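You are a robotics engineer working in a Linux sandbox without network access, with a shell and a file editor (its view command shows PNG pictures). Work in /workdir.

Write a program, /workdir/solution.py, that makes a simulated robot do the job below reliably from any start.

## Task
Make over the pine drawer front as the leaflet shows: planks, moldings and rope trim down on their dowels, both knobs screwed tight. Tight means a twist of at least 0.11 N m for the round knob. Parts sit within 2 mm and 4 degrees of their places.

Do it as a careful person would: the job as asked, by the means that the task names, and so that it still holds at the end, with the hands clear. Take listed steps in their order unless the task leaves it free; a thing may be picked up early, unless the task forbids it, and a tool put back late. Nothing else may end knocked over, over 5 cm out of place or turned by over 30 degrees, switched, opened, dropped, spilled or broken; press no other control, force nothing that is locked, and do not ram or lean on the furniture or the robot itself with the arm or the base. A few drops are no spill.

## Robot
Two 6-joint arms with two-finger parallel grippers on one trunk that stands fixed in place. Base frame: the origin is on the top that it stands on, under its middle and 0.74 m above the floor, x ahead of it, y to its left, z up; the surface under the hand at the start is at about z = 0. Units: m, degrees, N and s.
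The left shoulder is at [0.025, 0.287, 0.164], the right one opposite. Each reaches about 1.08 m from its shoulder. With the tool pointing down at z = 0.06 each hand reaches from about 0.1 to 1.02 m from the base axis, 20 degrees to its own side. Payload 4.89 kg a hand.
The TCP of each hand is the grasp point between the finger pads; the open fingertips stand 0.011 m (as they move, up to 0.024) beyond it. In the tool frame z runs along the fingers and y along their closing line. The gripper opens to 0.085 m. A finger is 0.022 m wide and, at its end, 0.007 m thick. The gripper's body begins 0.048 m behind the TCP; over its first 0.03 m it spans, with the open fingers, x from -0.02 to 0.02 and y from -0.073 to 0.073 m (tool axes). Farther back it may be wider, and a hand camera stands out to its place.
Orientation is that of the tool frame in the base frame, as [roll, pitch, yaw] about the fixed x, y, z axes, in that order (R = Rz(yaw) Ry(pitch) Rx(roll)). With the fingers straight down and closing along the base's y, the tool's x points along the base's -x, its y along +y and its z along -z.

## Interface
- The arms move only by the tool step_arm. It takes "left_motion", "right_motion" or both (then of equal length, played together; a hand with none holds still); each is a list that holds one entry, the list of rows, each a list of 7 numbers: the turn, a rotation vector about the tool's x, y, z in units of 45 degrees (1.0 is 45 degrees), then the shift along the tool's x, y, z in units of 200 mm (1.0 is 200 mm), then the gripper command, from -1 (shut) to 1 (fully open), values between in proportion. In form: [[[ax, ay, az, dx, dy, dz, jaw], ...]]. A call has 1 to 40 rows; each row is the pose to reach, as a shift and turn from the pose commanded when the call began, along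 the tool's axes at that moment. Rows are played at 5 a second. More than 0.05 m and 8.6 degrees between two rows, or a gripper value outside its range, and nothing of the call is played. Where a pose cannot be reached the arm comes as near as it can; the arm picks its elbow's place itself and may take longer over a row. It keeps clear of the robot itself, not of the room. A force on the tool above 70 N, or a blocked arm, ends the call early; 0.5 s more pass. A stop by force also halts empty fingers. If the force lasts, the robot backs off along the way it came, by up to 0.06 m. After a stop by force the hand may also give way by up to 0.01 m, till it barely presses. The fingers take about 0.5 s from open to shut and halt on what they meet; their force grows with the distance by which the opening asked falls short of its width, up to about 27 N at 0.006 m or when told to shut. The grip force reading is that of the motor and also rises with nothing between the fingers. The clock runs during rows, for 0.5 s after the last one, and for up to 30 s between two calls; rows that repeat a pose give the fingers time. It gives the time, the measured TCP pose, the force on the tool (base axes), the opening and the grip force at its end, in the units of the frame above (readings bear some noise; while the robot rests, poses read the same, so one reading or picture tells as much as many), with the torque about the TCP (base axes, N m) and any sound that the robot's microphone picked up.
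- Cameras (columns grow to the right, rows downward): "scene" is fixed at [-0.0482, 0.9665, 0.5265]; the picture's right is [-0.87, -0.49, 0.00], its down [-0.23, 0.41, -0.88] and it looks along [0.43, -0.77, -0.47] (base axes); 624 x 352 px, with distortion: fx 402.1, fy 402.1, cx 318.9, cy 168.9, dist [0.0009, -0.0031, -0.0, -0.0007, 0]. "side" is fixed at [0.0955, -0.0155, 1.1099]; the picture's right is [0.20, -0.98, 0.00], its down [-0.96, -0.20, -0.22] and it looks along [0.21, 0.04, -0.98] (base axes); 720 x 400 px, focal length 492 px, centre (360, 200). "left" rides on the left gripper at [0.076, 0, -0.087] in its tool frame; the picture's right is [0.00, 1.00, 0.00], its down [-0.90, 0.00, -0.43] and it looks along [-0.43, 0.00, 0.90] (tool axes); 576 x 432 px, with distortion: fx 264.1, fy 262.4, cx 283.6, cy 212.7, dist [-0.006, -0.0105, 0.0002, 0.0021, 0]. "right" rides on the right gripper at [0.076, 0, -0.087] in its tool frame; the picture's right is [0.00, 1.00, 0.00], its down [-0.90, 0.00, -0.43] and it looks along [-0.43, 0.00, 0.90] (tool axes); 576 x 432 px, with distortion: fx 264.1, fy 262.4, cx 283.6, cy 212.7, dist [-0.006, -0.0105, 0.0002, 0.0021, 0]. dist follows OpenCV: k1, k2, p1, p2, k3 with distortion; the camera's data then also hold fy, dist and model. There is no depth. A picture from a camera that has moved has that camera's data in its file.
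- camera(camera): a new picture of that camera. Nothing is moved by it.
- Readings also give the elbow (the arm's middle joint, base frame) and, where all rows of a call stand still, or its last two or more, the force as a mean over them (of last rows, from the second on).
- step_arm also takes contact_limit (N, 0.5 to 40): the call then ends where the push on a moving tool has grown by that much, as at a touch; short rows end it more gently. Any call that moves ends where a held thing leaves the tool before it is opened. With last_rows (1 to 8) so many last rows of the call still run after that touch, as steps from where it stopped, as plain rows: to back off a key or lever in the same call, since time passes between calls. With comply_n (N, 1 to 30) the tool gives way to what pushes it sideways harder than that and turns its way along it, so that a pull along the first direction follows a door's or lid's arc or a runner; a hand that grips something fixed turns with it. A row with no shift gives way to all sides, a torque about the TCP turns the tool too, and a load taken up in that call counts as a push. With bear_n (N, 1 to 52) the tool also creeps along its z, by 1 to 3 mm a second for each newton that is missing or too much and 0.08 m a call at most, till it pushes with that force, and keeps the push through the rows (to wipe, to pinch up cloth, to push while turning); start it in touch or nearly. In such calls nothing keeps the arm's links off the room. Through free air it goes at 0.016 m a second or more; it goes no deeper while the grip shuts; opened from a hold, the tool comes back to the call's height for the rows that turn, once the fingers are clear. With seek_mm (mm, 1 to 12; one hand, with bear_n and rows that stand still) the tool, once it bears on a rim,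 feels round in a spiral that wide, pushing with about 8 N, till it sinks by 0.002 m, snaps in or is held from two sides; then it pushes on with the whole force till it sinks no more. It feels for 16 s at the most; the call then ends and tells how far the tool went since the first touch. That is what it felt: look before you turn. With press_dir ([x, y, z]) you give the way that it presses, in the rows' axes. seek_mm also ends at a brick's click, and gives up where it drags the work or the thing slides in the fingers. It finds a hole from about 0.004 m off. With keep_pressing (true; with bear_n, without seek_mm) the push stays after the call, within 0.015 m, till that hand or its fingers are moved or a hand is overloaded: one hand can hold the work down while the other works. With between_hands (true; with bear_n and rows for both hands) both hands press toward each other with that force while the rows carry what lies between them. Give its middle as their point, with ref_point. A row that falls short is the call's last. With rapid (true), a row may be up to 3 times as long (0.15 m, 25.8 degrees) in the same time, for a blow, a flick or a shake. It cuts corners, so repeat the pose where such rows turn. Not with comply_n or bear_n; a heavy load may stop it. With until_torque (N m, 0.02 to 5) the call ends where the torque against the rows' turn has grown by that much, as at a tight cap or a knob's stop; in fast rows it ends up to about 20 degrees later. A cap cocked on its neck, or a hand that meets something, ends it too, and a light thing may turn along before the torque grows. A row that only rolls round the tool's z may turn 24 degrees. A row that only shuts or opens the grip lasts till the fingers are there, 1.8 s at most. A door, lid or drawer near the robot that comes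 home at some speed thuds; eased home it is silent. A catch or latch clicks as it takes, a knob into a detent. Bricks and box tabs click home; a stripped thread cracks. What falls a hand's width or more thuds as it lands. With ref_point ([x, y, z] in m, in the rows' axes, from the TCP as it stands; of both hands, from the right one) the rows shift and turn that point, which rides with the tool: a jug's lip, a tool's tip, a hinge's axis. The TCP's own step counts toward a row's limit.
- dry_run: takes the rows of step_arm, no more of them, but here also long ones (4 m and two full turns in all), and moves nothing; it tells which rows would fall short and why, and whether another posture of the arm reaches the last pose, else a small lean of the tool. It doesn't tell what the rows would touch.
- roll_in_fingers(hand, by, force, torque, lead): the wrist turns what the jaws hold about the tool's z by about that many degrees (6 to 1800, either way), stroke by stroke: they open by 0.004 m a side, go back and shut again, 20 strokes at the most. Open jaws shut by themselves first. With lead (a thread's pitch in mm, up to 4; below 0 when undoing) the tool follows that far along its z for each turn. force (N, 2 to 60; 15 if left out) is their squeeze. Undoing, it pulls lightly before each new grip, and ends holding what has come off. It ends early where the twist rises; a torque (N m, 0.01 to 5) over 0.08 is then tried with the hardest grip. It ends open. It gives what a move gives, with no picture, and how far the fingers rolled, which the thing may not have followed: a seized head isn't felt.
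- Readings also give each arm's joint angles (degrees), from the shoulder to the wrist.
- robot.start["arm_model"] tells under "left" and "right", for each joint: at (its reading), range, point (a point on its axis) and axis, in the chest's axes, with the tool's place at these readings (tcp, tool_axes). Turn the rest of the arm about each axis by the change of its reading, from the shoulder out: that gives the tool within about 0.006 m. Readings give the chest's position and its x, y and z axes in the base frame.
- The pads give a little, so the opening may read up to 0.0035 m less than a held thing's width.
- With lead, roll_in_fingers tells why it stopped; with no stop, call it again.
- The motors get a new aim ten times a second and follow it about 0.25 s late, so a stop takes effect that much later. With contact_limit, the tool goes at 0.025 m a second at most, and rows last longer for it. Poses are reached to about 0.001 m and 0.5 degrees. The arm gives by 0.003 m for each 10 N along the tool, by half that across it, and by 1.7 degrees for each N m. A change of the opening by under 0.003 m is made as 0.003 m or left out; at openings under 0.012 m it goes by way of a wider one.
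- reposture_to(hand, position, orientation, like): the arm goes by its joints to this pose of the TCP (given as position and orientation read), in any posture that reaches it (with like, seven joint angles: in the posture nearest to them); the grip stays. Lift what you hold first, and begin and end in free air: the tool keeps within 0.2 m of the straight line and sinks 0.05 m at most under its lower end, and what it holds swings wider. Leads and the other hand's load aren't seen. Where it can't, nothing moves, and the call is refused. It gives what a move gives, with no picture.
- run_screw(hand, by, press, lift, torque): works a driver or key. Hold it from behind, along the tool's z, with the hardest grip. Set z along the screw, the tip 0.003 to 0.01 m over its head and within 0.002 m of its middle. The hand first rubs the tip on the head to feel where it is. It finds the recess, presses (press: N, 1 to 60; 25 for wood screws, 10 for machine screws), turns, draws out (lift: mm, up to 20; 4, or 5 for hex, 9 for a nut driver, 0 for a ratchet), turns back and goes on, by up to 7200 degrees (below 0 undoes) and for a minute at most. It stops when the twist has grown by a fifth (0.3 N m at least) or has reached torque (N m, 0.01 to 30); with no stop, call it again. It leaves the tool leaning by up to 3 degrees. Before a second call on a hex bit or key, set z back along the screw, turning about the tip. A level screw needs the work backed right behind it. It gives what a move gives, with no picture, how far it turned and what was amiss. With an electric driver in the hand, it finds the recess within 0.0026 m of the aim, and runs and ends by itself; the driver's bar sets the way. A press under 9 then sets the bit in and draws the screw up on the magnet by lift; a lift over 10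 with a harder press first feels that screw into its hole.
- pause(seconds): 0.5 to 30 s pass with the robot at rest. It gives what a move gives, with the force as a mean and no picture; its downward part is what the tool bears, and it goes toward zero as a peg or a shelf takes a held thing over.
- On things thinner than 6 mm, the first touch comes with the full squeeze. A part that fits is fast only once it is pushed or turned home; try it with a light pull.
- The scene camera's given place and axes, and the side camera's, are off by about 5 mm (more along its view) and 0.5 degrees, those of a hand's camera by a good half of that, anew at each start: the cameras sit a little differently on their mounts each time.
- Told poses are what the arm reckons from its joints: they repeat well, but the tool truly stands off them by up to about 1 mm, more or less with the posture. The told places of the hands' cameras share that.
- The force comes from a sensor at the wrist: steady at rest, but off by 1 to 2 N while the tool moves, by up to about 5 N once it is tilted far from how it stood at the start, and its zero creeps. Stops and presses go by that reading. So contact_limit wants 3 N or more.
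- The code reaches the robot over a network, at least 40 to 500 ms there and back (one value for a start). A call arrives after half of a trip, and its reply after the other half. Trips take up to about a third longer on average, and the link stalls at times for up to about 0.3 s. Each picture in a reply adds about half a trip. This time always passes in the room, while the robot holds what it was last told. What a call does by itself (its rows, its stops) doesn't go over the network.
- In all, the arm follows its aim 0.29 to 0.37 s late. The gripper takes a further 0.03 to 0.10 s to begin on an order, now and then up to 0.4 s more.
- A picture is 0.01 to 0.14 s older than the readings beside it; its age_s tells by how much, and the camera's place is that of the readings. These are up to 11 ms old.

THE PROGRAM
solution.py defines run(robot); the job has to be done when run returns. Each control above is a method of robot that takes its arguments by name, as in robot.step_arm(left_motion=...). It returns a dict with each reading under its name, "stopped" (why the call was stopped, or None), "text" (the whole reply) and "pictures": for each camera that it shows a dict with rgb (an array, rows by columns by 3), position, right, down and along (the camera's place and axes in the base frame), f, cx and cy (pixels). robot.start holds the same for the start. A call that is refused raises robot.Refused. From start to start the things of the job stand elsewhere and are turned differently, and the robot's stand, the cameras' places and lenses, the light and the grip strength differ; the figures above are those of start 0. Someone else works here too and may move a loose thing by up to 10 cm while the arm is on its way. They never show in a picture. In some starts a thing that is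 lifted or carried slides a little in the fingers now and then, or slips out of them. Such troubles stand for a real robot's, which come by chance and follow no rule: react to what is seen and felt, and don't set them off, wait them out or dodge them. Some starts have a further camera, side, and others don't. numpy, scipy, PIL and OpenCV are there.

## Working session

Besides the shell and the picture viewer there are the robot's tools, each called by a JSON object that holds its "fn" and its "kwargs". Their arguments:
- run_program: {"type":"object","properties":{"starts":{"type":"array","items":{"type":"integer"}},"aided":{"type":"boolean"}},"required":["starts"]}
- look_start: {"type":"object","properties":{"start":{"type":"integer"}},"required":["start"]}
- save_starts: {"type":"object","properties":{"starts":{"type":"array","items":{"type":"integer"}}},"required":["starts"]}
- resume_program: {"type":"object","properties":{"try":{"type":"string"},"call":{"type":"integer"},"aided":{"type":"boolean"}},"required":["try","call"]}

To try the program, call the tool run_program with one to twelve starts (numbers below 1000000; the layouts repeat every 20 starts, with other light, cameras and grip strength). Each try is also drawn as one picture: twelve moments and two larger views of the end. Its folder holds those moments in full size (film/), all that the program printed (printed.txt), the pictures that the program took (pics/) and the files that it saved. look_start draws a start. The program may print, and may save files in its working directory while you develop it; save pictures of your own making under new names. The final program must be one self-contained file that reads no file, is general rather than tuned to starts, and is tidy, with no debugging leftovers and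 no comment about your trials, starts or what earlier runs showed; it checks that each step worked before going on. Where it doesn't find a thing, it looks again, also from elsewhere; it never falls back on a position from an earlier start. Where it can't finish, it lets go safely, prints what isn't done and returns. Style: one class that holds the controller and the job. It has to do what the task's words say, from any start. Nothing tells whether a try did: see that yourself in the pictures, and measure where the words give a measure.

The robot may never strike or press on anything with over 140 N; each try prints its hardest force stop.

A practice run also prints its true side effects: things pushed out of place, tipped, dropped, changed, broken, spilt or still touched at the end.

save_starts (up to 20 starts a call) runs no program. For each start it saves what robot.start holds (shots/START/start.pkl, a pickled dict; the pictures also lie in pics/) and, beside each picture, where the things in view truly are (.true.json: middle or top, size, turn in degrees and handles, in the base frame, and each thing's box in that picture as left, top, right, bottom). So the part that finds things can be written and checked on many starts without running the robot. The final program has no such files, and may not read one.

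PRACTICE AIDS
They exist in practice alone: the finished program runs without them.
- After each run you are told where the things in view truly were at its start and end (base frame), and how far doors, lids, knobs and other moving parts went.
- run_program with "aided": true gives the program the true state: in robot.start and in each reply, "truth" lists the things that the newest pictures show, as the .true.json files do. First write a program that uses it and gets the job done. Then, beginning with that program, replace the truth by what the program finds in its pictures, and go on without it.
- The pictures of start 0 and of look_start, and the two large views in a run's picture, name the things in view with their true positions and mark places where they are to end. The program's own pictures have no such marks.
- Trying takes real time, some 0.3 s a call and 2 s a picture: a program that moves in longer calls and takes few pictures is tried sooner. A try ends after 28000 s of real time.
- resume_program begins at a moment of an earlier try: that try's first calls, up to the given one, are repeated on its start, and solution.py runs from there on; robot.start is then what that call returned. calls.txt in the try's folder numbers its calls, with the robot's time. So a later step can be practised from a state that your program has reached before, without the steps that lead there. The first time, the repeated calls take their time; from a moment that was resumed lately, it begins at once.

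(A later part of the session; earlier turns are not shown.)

View /workdir/pics/m1.png

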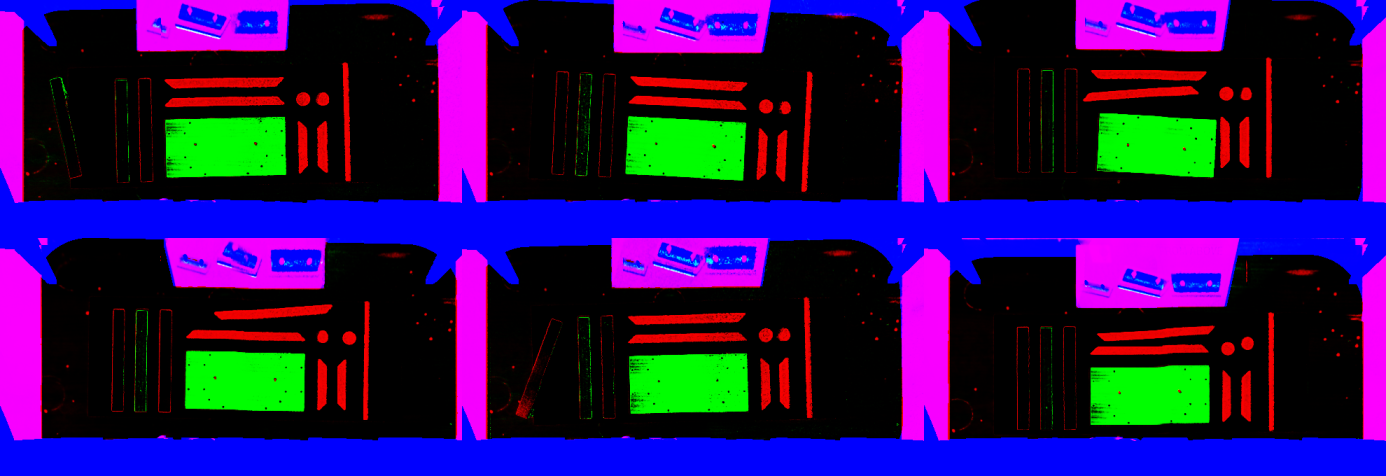

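```bash
cd /workdir; ls; ls dev runs; wc -l dev/*.py; cat dev/a_vision.py
```

```text
dev
pics
runs
shots
showtruth.py
solution.py
start0
dev:
a_vision.py
ba_left.pkl
ba_right.pkl
base.py
ctl0.py
dbg.py
ex1.py
ex2.py
ex3.py
ex4.py
ex5.py
mont.py
mt6.pkl
t1.py
t10.py
t11.py
t12.py
t13.py
t14.py
t2.py
t3.py
t4.py
t5.py
t6.py
t7.py
t8.py
t9.py
v_core.py
vis.py

runs:
002_start0
003_start6
004_start1
005_start1
006_start1
006_start4
007_start20
007_start21
007_start22
007_start23
007_start25
007_start27
007_start28
007_start29
007_start35
007_start36
  503 dev/a_vision.py
   36 dev/base.py
  194 dev/ctl0.py
   26 dev/dbg.py
   28 dev/ex1.py
   51 dev/ex2.py
   36 dev/ex3.py
   26 dev/ex4.py
   50 dev/ex5.py
   14 dev/mont.py
   10 dev/t1.py
   33 dev/t10.py
   21 dev/t11.py
   31 dev/t12.py
   15 dev/t13.py
   26 dev/t14.py
   15 dev/t2.py
   15 dev/t3.py
   45 dev/t4.py
   21 dev/t5.py
    9 dev/t6.py
   17 dev/t7.py
   21 dev/t8.py
    8 dev/t9.py
  351 dev/v_core.py
   55 dev/vis.py
 1657 total
"""Makes over the pine drawer front: planks, moldings, rope trim and knobs.

The hands' cameras chart the work board and measure each part by its outline. A part is set over
its pins, lowered by touch and pressed home; a knob is stood on its stud and screwed to a torque.
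Whenever a check fails, the part is laid aside, the board is charted anew and the step is repeated.

A pose is [x, y, z, roll, pitch, yaw] in metres and degrees. A thing has its origin in the middle
of its underside and x along its length. A hand with no roll, pitch or yaw points straight down,
with its camera toward the robot.
"""
import math
from types import SimpleNamespace

import cv2
import numpy as np
from scipy.spatial.transform import Rotation

# ---------------------------------------------------------------- the kit

BOARD_TOP = 0.009
DOWEL = ((0.003, 0.0), (0.003, 0.0055), (0.0018, 0.008))   # (radius, height) of foot, shoulder and tip
STUD = ((0.003, 0.012), (0.003, 0.0192), (0.0023, 0.020))   # the part that stands above the planks
MOLDING = [(-0.011, 0), (-0.011, 0.014), (-0.009, 0.0162), (-0.006, 0.017), (0.006, 0.0157),
           (0.011, 0.0135), (0.011, 0)]
ROPE = [(-0.007, 0), (-0.007, 0.011), (-0.003, 0.0152), (0, 0.016), (0.003, 0.0152), (0.007, 0.011), (0.007, 0)]
TWIST = 0.012   # distance between the rope's strands
KNOB_HEAD = [(0.0115, 0.0215), (0.018, 0.0235), (0.018, 0.0285), (0.013, 0.033), (0.004, 0.035)]
KNOB_FOOT = [(0.011, 0), (0.011, 0.002), (0.0075, 0.008)]
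KNOB_NECK = [(0.0075, 0.008), (0.0085, 0.0215)]


def prism(length, profile, mitred=False):
    """Corners of a bar with this (y, z) profile; a mitred bar has its long edge on the -y side."""
    edge = min(y for y, _ in profile)
    return np.array([(side * (length / 2 - mitred * (y - edge)), y, z) for y, z in profile for side in (-1, 1)])


def block(length, width, height):
    return prism(length, [(side * width / 2, z) for side in (-1, 1) for z in (0, height)])


def ring(radius, height, count=24):
    angle = np.linspace(0, 2 * np.pi, count, endpoint=False)
    return np.c_[radius * np.cos(angle), radius * np.sin(angle), np.full(count, height)]


def turned(profile):
    return np.vstack([ring(radius, height) for radius, height in profile])


def kind_of(bodies, tint, grip=0.0, entry=0.0, mitred=False):
    """A kind of thing, made of convex bodies.

    grip is how far above its underside the fingertips take it; entry is how high above its seat it
    may stop, still held, once the pins are in its holes (a finger meets the neighbouring part).
    """
    length, width, height = np.ptp(np.vstack(bodies), axis=0)
    return SimpleNamespace(bodies=bodies, length=length, width=width, height=height, tint=tint, grip=grip,
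                           entry=entry, mitred=mitred)


KINDS = {
    'front': kind_of([block(0.3396, 0.1656, 0.0177)], 'pine'),
    'dark plank': kind_of([block(0.295, 0.0343, 0.012)], 'plank', 0.003, 0.0035),
    'drilled plank': kind_of([block(0.295, 0.0343, 0.012)], 'plank', 0.005, 0.010),
    'long molding': kind_of([prism(0.339, MOLDING, True)], 'grey', 0.009, 0.0056, True),
    'short molding': kind_of([prism(0.149, MOLDING, True)], 'grey', 0.009, 0.0056, True),
    'rope trim': kind_of([prism(0.340, ROPE)], 'grey', 0.012, 0.006),
    'knob': kind_of([turned(KNOB_HEAD), turned(KNOB_NECK), turned(KNOB_FOOT)], 'grey', 0.020),
}
FACE = 0.018   # height of the drawer front's face


def place_of(name, x, y, yaw, outward, pin=DOWEL, span=0.0, z=FACE):
    """A place on the drawer front, with the way away from its neighbours and its pins at +-span."""
    return SimpleNamespace(name=name, pose=np.array([x, y, z, 0, 0, yaw]), outward=np.array([*outward, 0]),
                           pin=pin, span=span)


PLACES = [   # in the leaflet's order
    place_of('dark plank', 0, 0.0433, 0, (0, 1), span=0.115),
    place_of('dark plank', 0, -0.0273, 0, (0, -1), span=0.115),
    place_of('drilled plank', 0, 0.008, 0, (0, 1), STUD, span=0.085),
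    place_of('long molding', 0, 0.072, 180, (0, 1), span=0.100),
    place_of('long molding', 0, -0.056, 0, (0, -1), span=0.100),
    place_of('short molding', -0.159, 0.008, -90, (-1, 0), span=0.035),
    place_of('short molding', 0.159, 0.008, 90, (1, 0), span=0.035),
    place_of('rope trim', 0, -0.0756, 0, (0, -1), span=0.060),
    place_of('knob', -0.085, 0.008, 0, (0, 0), STUD, z=FACE + 0.012),
    place_of('knob', 0.085, 0.008, 0, (0, 0), STUD, z=FACE + 0.012),
]

# Kinds that look alike on the chart, with their footprint; the first of two bears a mark.
FAMILIES = [
    (('drilled plank', 'dark plank'), 0.295, 0.034),
    (('rope trim', 'long molding'), 0.325, 0.018),
    (('short molding',), 0.127, 0.022),
    (('knob',), 0.028, 0.028),
]

# Colours, as (log red - log blue, log green - the mean of both); glare draws them toward grey.
TINTS = {
    'board': [(-0.08, 0.14), (0.05, 0.135)],
    'table': [(0.46, 0.07), (0.3, 0.065)],
    'pine': [(0.95, 0.055), (0.75, 0.01)],
    'plank': [(0.04, -0.04), (0.25, -0.075), (0.5, -0.1), (0.85, -0.06)],
    'grey': [(0.0, 0.008), (0.0, 0.04)],
}


# ---------------------------------------------------------------- geometry

def matrix(pose):
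    frame = np.eye(4)
    frame[:3, :3] = Rotation.from_euler('xyz', pose[3:], degrees=True).as_matrix()
    frame[:3, 3] = pose[:3]
    return frame


def pose_of(frame):
    return np.r_[frame[:3, 3], Rotation.from_matrix(frame[:3, :3]).as_euler('xyz', degrees=True)]


def carry(frame, points):
    return np.asarray(points, float) @ frame[:3, :3].T + frame[:3, 3]


def wrap(angle, period=360.0):
    return (angle + period / 2) % period - period / 2


def shifted(pose, x=0.0, y=0.0, z=0.0, roll=0.0, pitch=0.0, yaw=0.0):
    """The pose moved along its level axes, and turned."""
    cos, sin = math.cos(math.radians(pose[5])), math.sin(math.radians(pose[5]))
    return np.add(pose, [x * cos - y * sin, x * sin + y * cos, z, roll, pitch, yaw])


def gap(pose, length, width, points):
    """Distance, seen from above, from a rectangle to points; negative inside it."""
    cos, sin = math.cos(math.radians(pose[5])), math.sin(math.radians(pose[5]))
    local = (np.asarray(points)[..., :2] - pose[:2]) @ np.array([[cos, -sin], [sin, cos]])
    beyond = np.abs(local) - [length / 2, width / 2]
    return np.linalg.norm(np.maximum(beyond, 0), axis=-1) + np.minimum(beyond.max(-1), 0)


def pins_of(place):
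    """Feet and shapes of a place's pins, in the drawer front's frame."""
    feet = [shifted(place.pose, x)[:2] for x in sorted({-place.span, place.span})]
    return [(np.r_[foot, FACE], place.pin) for foot in feet]


def fingertip(opening):
    """How far the fingertips stand beyond the TCP; the fingers swing on an arc."""
    return math.sqrt(0.05715 ** 2 - (opening / 2 - 0.0062) ** 2) - 0.03305


def gripper_blocks(opening):
    """Convex pieces, in the tool frame, that hide what lies behind them from the hand's camera."""
    tip, half = fingertip(opening), opening / 2
    pieces = [[(x, y, z) for x in (-0.019, 0.019) for y in (-0.04, 0.04) for z in (-0.075, -0.05)]]
    for side in (-1, 1):
        pad = [(half, tip), (half + 0.013, tip), (half + 0.018, tip - 0.04), (half, tip - 0.04)]
        links = [(half + 0.004, tip - 0.036), (half + 0.034, tip - 0.038), (0.072, -0.075), (0.01, -0.075)]
        pieces.append([(x, side * y, z) for x in (-0.012, 0.012) for y, z in pad])
        pieces.append([(x, side * y, z) for x in (-0.016, 0.016) for y, z in links])
    return [np.array(piece) for piece in pieces]


# ---------------------------------------------------------------- pictures

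def camera_frame(picture):
    frame = np.eye(4)
    frame[:3, :3] = Rotation.from_matrix(np.c_[picture['right'], picture['down'], picture['along']]).as_matrix()
    frame[:3, 3] = picture['position']
    return frame


def balanced(rgb):
    """The picture with its colour cast taken out, going by the green work board."""
    image = rgb.astype(np.float32)
    red, green, blue = np.log(cv2.blur(image, (5, 5))[::3, ::3] + 2).transpose(2, 0, 1)
    board = (green - (red + blue) / 2 > 0.085) & (green - red > 0.06) & (green > math.log(30))
    if board.sum() > 300:
        image *= np.exp([np.median((green - red)[board]) - 0.18, 0, np.median((green - blue)[board]) - 0.11],
                        dtype=np.float32)
    return image


def make_view(picture, hand, tool, mount, opening):
    """A picture of a hand's camera, placed by the hand's pose and the camera's mount."""
    view = SimpleNamespace(image=balanced(picture['rgb']), hand=hand, tool=tool, camera=tool @ mount,
                           fx=picture['f'], fy=picture.get('fy', picture['f']), cx=picture['cx'], cy=picture['cy'],
                           dist=np.asarray(picture.get('dist', np.zeros(5)), float))
    view.gripper = cover(view, [carry(tool, piece) for piece in gripper_blocks(opening)], 4)
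    return view


def project(view, points):
    """Pixels of points in the base frame."""
    local = (np.asarray(points, float) - view.camera[:3, 3]) @ view.camera[:3, :3]
    depth = np.maximum(local[..., 2], 0.004)
    x, y = local[..., 0] / depth, local[..., 1] / depth
    k1, k2, p1, p2, k3 = view.dist
    r = np.minimum(x * x + y * y, 2.5)
    gain = 1 + r * (k1 + r * (k2 + r * k3))
    near = r < 2.5
    return np.stack([view.fx * (x * gain + near * (2 * p1 * x * y + p2 * (r + 2 * x * x))) + view.cx,
                     view.fy * (y * gain + near * (2 * p2 * x * y + p1 * (r + 2 * y * y))) + view.cy], -1)


def sample(image, pixels, method=cv2.INTER_LINEAR):
    pixels = np.asarray(pixels, np.float32)
    return cv2.remap(image, pixels[..., 0], pixels[..., 1], method, borderMode=cv2.BORDER_REPLICATE)


def greenness(image):
    """Positive on the work board, about zero on grey and negative on wood."""
    return image[..., 1] - 0.7 * image[..., 0] - 0.3 * image[..., 2]


def cover(view, pieces, margin=0):
    """Mask of the pixels that these convex pieces cover."""
    mask = np.zeros(view.image.shape[:2], np.uint8)
    for piece in pieces:
        hull = cv2.convexHull(np.clip(project(view, piece), -8000, 8000).round().astype(np.int32))
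        cv2.fillConvexPoly(mask, hull, 1)
    return cv2.dilate(mask, cv2.getStructuringElement(cv2.MORPH_ELLIPSE, (2 * margin + 1,) * 2)) > 0


def in_sight(hidden, pixels, border=3):
    height, width = hidden.shape
    col, row = np.moveaxis(np.round(pixels).astype(int), -1, 0)
    inside = (col >= border) & (col < width - border) & (row >= border) & (row < height - border)
    return inside & ~hidden[np.clip(row, 0, height - 1), np.clip(col, 0, width - 1)]


# ---------------------------------------------------------------- measuring a pose

def outline(view, corners, frame):
    """Points on the outline of a convex body (its own frame), their pixels, outward normals and runs."""
    pixels = project(view, carry(frame, corners))
    first = cv2.convexHull(pixels.astype(np.float32), returnPoints=False)[:, 0]
    runs = corners[np.roll(first, -1)] - corners[first]
    lengths = np.minimum(np.linalg.norm(pixels[np.roll(first, -1)] - pixels[first], axis=1), 1500)
    lengths[np.linalg.norm(runs, axis=1) < 0.05] *= 2   # short sides are few, so they are sampled densely
    marks = np.interp(np.arange(1.5, lengths.sum(), 3), np.r_[0, np.cumsum(lengths)], np.arange(len(first) + 1))
    side = np.minimum(marks.astype(int), len(first) - 1)
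    points = corners[first[side]] + (marks - side)[:, None] * runs[side]
    runs = runs[side] / (np.linalg.norm(runs[side], axis=1, keepdims=True) + 1e-12)
    at = project(view, carry(frame, points))
    along = project(view, carry(frame, points + 1e-4 * runs)) - at
    along /= np.linalg.norm(along, axis=1, keepdims=True) + 1e-12
    return points, at, np.c_[along[:, 1], -along[:, 0]], runs


def find_edges(view, at, normals, reach):
    """Along each normal: the offset of the best edge (pixels), its strength, and whether the board lies beyond."""
    steps = np.arange(-reach - 3, reach + 3.01, 0.5)
    tangents = np.c_[-normals[:, 1], normals[:, 0]]
    lines = at[:, None] + steps[None, :, None] * normals[:, None]
    colours = np.mean([sample(view.image, lines + s * tangents[:, None]) for s in (-1.5, -0.5, 0.5, 1.5)], 0)
    colours = cv2.GaussianBlur(colours, (5, 1), 1.0)
    on_board = (greenness(colours) / (colours[..., 1] + 5))[:, steps > 0].max(1) > 0.085
    change = colours[:, 6:-2] - colours[:, 2:-6]
    level = colours[:, 4:-4, 1] + 25
    any_edge = np.sqrt(greenness(change) ** 2 + (0.3 * change.mean(2)) ** 2
                       + (0.3 * (change[..., 0] - change[..., 2])) ** 2)
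    slope = np.where(on_board[:, None], greenness(change), any_edge)
    steps = steps[4:-4]
    best = np.argmax(slope * np.exp(-0.5 * (steps / (1.2 * reach)) ** 2), 1)
    inner = np.clip(best, 1, len(steps) - 2)
    rows = np.arange(len(at))
    before, peak, after = slope[rows, inner - 1], slope[rows, inner], slope[rows, inner + 1]
    fine = np.clip(0.5 * (after - before) / np.maximum(2 * peak - before - after, 1e-6), -1, 1)
    return steps[inner] + 0.5 * fine, np.where(best == inner, peak / level[rows, inner], 0), on_board


def find_pin(view, frame, shape, reach):
    """Pixel of the tip of a dowel or stud expected at this frame, and how well it matches (0 to 1)."""
    circles = [project(view, carry(frame, ring(radius, height))) for radius, height in shape]
    low, high = np.floor(np.vstack(circles).min(0)) - 3, np.ceil(np.vstack(circles).max(0)) + 3
    width, height = (high - low + 1).astype(int)
    zoom = 5
    labels = np.zeros((height * zoom, width * zoom), np.uint8)
    for label, points in enumerate((np.vstack(circles[:2]), np.vstack(circles[1:]), circles[2]), 1):
        hull = cv2.convexHull(np.round(((points - low + 0.5) * zoom - 0.5) * 16).astype(np.int32))
        cv2.fillConvexPoly(labels, hull, label, cv2.LINE_8, 4)
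    ys, xs = np.mgrid[:height * zoom, :width * zoom].astype(np.float32) / zoom
    shades = [(labels == label) * ramp for label in range(4)
              for ramp in (np.float32(1), xs - width / 2, ys - height / 2)[:1 if label == 3 else 3]]
    shades = [cv2.resize(cv2.GaussianBlur(shade, (0, 0), 0.6 * zoom), (width, height), interpolation=cv2.INTER_AREA)
              for shade in shades]
    near = cv2.dilate(cv2.resize(labels, (width, height), interpolation=cv2.INTER_NEAREST),
                      cv2.getStructuringElement(cv2.MORPH_ELLIPSE, (5, 5))) > 0
    pixels = np.argwhere(near)[:, ::-1] + low
    with_pin = np.linalg.qr(np.array([shade[near] for shade in shades], float).T)[0]
    without = np.linalg.qr(np.c_[np.ones(len(pixels)), pixels - pixels.mean(0)])[0]
    shift = np.zeros(2)
    for span, step in ((reach, 1.0), (0.75, 0.25), (0.2, 0.1)):
        grid = np.arange(-span, span + 1e-6, step)
        shifts = np.stack(np.meshgrid(grid, grid), -1).reshape(-1, 2) + shift
        seen = sample(view.image, pixels[None] + shifts[:, None], cv2.INTER_CUBIC).astype(float).transpose(0, 2, 1)
        total = (seen ** 2).sum((1, 2))
        left_over = [total - ((seen @ basis) ** 2).sum((1, 2)) for basis in (with_pin, without)]
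        match = 1 - left_over[0] / (left_over[1] + 1)
        shift = shifts[np.argmax(match)]
    return project(view, carry(frame, [0, 0, shape[2][1]])) + shift, match.max()


def observe(view, frame, bodies, pins, hiders, reach):
    """Measures the outline of convex bodies, and the pins that ride on the same frame.

    Each row holds a point of the frame, the pixel where it was seen, the direction in which that
    pixel counts, a weight (0: not found) and what it is: a side (0), an end (-1, 1) or a pin (2).
    With pins, the bodies are the drawer front's, and only upper edges against the board count.
    """
    hidden = view.gripper | cover(view, hiders, 3)
    rows = [np.zeros((0, 9))]
    for index, corners in enumerate(bodies):
        points, at, normals, runs = outline(view, corners, frame)
        keep = in_sight(hidden, at)
        if keep.any() and len(bodies) > 1:
            others = [carry(frame, body) for other, body in enumerate(bodies) if other != index]
            keep &= in_sight(cover(view, others, 1), at + 2 * normals)
        if pins:
            keep &= points[:, 2] > corners[:, 2].min() + 0.7 * np.ptp(corners[:, 2])
        if keep.any():
            offset, strength, on_board = find_edges(view, at[keep], normals[keep], reach)
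            weight = np.where(strength > 0.018, np.minimum(strength / 0.05, 1), 0)
            end = np.sign(points[keep, 0]) * (np.abs(runs[keep, 0]) < 0.9)
            found = np.c_[points[keep], at[keep] + offset[:, None] * normals[keep], normals[keep], weight, end]
            rows.append(found[on_board] if pins else found)
    for foot, shape in pins if reach <= 4 else ():
        pin = frame @ matrix(np.r_[foot, 0, 0, 0])
        around = project(view, carry(pin, np.vstack([ring(0.004, height, 6) for _, height in shape])))
        if in_sight(hidden, around, 4).all() and in_sight(cover(view, [carry(frame, b) for b in bodies[1:]
                                                                     if b[:, 2].max() > FACE + shape[0][1] + 0.002]),
                                                          around).all():
            pixel, match = find_pin(view, pin, shape, reach)
            rows += [np.r_[foot + [0, 0, shape[2][1]], pixel, way, 12 * (match > 0.75), 2][None] for way in np.eye(2)]
    return np.vstack(rows)


def misses(view, frame, rows):
    return ((project(view, carry(frame, rows[:, :3])) - rows[:, 3:5]) * rows[:, 5:7]).sum(1)


def robust_solve(residuals, start, spread, weights, scales):
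    """Least squares that sheds outliers; spread is how far each value may stray from zero (0: fixed)."""
    values = np.array(start, float)
    free = np.flatnonzero(spread)
    unit = np.asarray(spread, float)[free]
    for scale in scales:
        error = residuals(values)
        slopes = np.array([(residuals(values + np.eye(len(values))[k] * u * 1e-3) - error) / 1e-3
                           for k, u in zip(free, unit)]).T
        weight = weights / (1 + (error / scale) ** 2) ** 2
        normal = slopes.T @ (slopes * weight[:, None]) + np.eye(len(free))
        values[free] -= unit * np.linalg.solve(normal, slopes.T @ (error * weight) + values[free] / unit)
    doubt = np.zeros(len(values))
    doubt[free] = unit * np.sqrt(np.diag(np.linalg.inv(normal)))
    return values, doubt


def fit_pose(views, guess, bodies, spread, reaches=(12, 6, 3, 2), pins=(), hiders=()):
    """Refines a pose so that the thing's outline and pins fall where the pictures show them.

    Gives the pose, its change from the guess and its doubt (both along the guess's level axes), the
    share of the outline that fits, that share at the worse end, and how many pins fit.
    """
    change = np.zeros(6)
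    for reach in reaches:
        seen = [(view, observe(view, matrix(shifted(guess, *change)), bodies, pins, hiders, reach)) for view in views]
        weights, labels = np.vstack([rows for _, rows in seen])[:, 7:].T
        if np.count_nonzero(weights) < 10:
            return SimpleNamespace(pose=np.array(guess), change=np.zeros(6), doubt=np.array(spread), share=0.0,
                                   ends=0.0, pins=0, seen=seen)

        def residuals(values):
            frame = matrix(shifted(guess, *values))
            return np.concatenate([misses(view, frame, rows) for view, rows in seen])
        change, doubt = robust_solve(residuals, change, spread, weights, [2 * reach, reach, reach / 2, reach / 2])
    close = (np.abs(residuals(change)) < 1.2) & (weights > 0)

    def share(among):
        return close[among].sum() / max(among.sum(), 1)
    return SimpleNamespace(pose=shifted(guess, *change), change=change, doubt=doubt, share=share(labels != 2),
                           ends=min(share(labels == -1), share(labels == 1)),
                           pins=int(close[labels == 2].reshape(-1, 2).all(1).sum()), seen=seen)


ALL_PINS = [pin for place in PLACES if place.span for pin in pins_of(place)]


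def fit_bare_front(view, guess):
    """Pose of the bare drawer front in one picture, whichever way round it lies."""
    fits = [fit_pose([view], shifted(guess, yaw=turn), KINDS['front'].bodies, (0.01, 0.01, 0.006, 0.5, 0.5, 3),
                     (16, 8, 4, 2), ALL_PINS) for turn in (0, 180)]
    return max(fits, key=lambda fit: fit.pins)


def fit_mount(fits, told):
    """How a hand's camera sits on its mount, from several views of the bare drawer front.

    Gives the mount, the drawer front's pose, and the share of what was seen that fits in the worst view.
    """
    seen = [fit.seen[0] for fit in fits]
    front = np.r_[fits[0].pose[:2], BOARD_TOP, 0, 0, fits[0].pose[5]]

    def residuals(values):
        for view, _ in seen:
            view.camera = view.tool @ told @ matrix(values[:6])
        return [misses(view, matrix(shifted(front, *values[6:])), rows) for view, rows in seen]
    spread = [0.003, 0.003, 0.006, 0.3, 0.3, 0.3, 0.02, 0.02, 0.001, 0.1, 0.1, 5]
    weights = 0.05 * np.concatenate([rows[:, 7] for _, rows in seen])
    values, _ = robust_solve(lambda trial: np.concatenate(residuals(trial)), np.zeros(12), spread, weights,
                             [30, 15, 8, 4, 2, 1.5, 1.5, 1.5])
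    worst = min(np.sum(np.abs(error) < 1.2) / max(len(error), 1) for error in residuals(values))
    return told @ matrix(values[:6]), shifted(front, *values[6:8], yaw=values[11]), worst


# ---------------------------------------------------------------- the chart of the work board

CELL = 0.002
GRID = np.stack(np.meshgrid(np.arange(0.04, 0.72, CELL), np.arange(-0.60, 0.72, CELL), indexing='ij'), -1)


def colours_at(views, points):
    """Colours of a sheet of points, each taken from the pictures that see it most squarely from above."""
    total, weights = np.zeros(points.shape), np.zeros(points.shape[:2])
    for view in views:
        pixels = project(view, points)
        rays = view.camera[:3, 3] - points
        weight = in_sight(view.gripper, pixels) * (rays[..., 2] / np.linalg.norm(rays, axis=-1)) ** 40
        total += weight[..., None] * sample(cv2.GaussianBlur(view.image, (0, 0), 0.6), pixels)
        weights += weight
    return total / np.maximum(weights, 1e-30)[..., None]


def chart(views, heights):
    """For each tint, how likely each cell of the grid shows it at these heights."""
    colours = colours_at(views, np.dstack([GRID, np.broadcast_to(heights, GRID.shape[:2])]))
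    red, green, blue = np.moveaxis(np.log(colours + 3), -1, 0)
    misfit = {tint: np.min([((red - blue - warm) / 0.13) ** 2 + ((green - (red + blue) / 2 - lush) / 0.022) ** 2
                            for warm, lush in samples], 0) for tint, samples in TINTS.items()}
    least = np.min(list(misfit.values()), 0)
    odds = {tint: np.exp((least - value) / 2) for tint, value in misfit.items()}
    scale = (colours[..., 1] > 0) / sum(odds.values())
    return {tint: (value * scale).astype(np.float32) for tint, value in odds.items()}


def find_board(views):
    """The work board's rectangle, with a mask of the big things round it (leaflet, walls), or None."""
    tints = chart(views, BOARD_TOP)
    green = cv2.morphologyEx((tints['board'] > 0.7).astype(np.uint8), cv2.MORPH_OPEN, np.ones((7, 7)))
    if green.sum() < 5000:
        return None
    (x, y), (length, width), yaw = cv2.minAreaRect(GRID[green > 0].astype(np.float32))
    pose = np.array([x, y, BOARD_TOP, 0, 0, yaw])
    beyond = gap(pose, length, width, GRID)
    other = ((tints['table'] + tints['pine'] < 0.5) & (beyond > 0.008)).astype(np.uint8)
    _, labels, stats, _ = cv2.connectedComponentsWithStats(cv2.morphologyEx(other, cv2.MORPH_OPEN, np.ones((3, 3))))
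    big = (stats[:, cv2.CC_STAT_AREA] * CELL ** 2 > 0.016)[labels] & (labels > 0)
    return SimpleNamespace(pose=pose, length=length, width=width,
                           foreign=cv2.dilate(big.astype(np.uint8), np.ones((5, 5))).astype(bool) | (beyond > 0.16))


def find_footprints(layer, length, width, count):
    """Level poses of up to count rectangles that have much of the layer under them and little round them."""
    half = int((math.hypot(length, width) / 2 + 0.02) / CELL)
    offsets = np.stack(np.mgrid[-half:half + 1, -half:half + 1], -1) * CELL
    scores, yaws = np.zeros(layer.shape), np.zeros(layer.shape)
    for yaw in np.arange(0, 180 if length > width else 1, 0.5 / length):
        pose = np.array([0, 0, 0, 0, 0, yaw])
        distance = gap(pose, length, width, offsets)
        band = (distance > 0.004) & (distance < 0.012)
        ends = band & (gap(pose, 1.0, width, offsets) < 0)
        kernel = (distance < 0) / np.sum(distance < 0) - 0.5 * band / band.sum() - 0.25 * ends / ends.sum()
        score = cv2.filter2D(layer.astype(np.float32), -1, kernel.astype(np.float32), borderType=cv2.BORDER_CONSTANT)
        yaws[score > scores] = yaw
        scores = np.maximum(scores, score)
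    poses = []
    while len(poses) < count and scores.max() > 0.45:
        cell = np.unravel_index(np.argmax(scores), scores.shape)
        poses.append(np.r_[GRID[cell], BOARD_TOP, 0, 0, yaws[cell]])
        SCORES.append(scores[cell])
        scores[gap(poses[-1], 1.5 * length, 1.7 * width, GRID) < 0] = 0
    return poses


SCORES = []


def mark_of(views, pose, name):
    """How clearly a bar shows the mark of this kind, the drilled plank's holes or the rope's twist (1: just so)."""
    along, across = np.arange(-0.13, 0.13, 0.001), np.arange(-0.004, 0.0041, 0.001)
    sheet = np.dstack([*np.meshgrid(along, across), np.full((len(across), len(along)), KINDS[name].height - 0.001)])
    shade = np.log(colours_at(views, carry(matrix(pose), sheet)).sum(2) + 10)
    ripple = cv2.GaussianBlur(shade, (0, 0), 1.0) - cv2.blur(shade, (25, 1))
    if name == 'rope trim':
        waves = np.abs(cv2.blur((ripple * np.exp(2j * np.pi * along / TWIST)).view(float).reshape(*ripple.shape, 2), (49, 1)))
        return np.median(np.linalg.norm(waves, axis=2), 1).max() / 0.012
    return min(np.abs(ripple[:, np.abs(along - x) < 0.01]).max() for x in (-0.085, 0.085)) / 0.2
```

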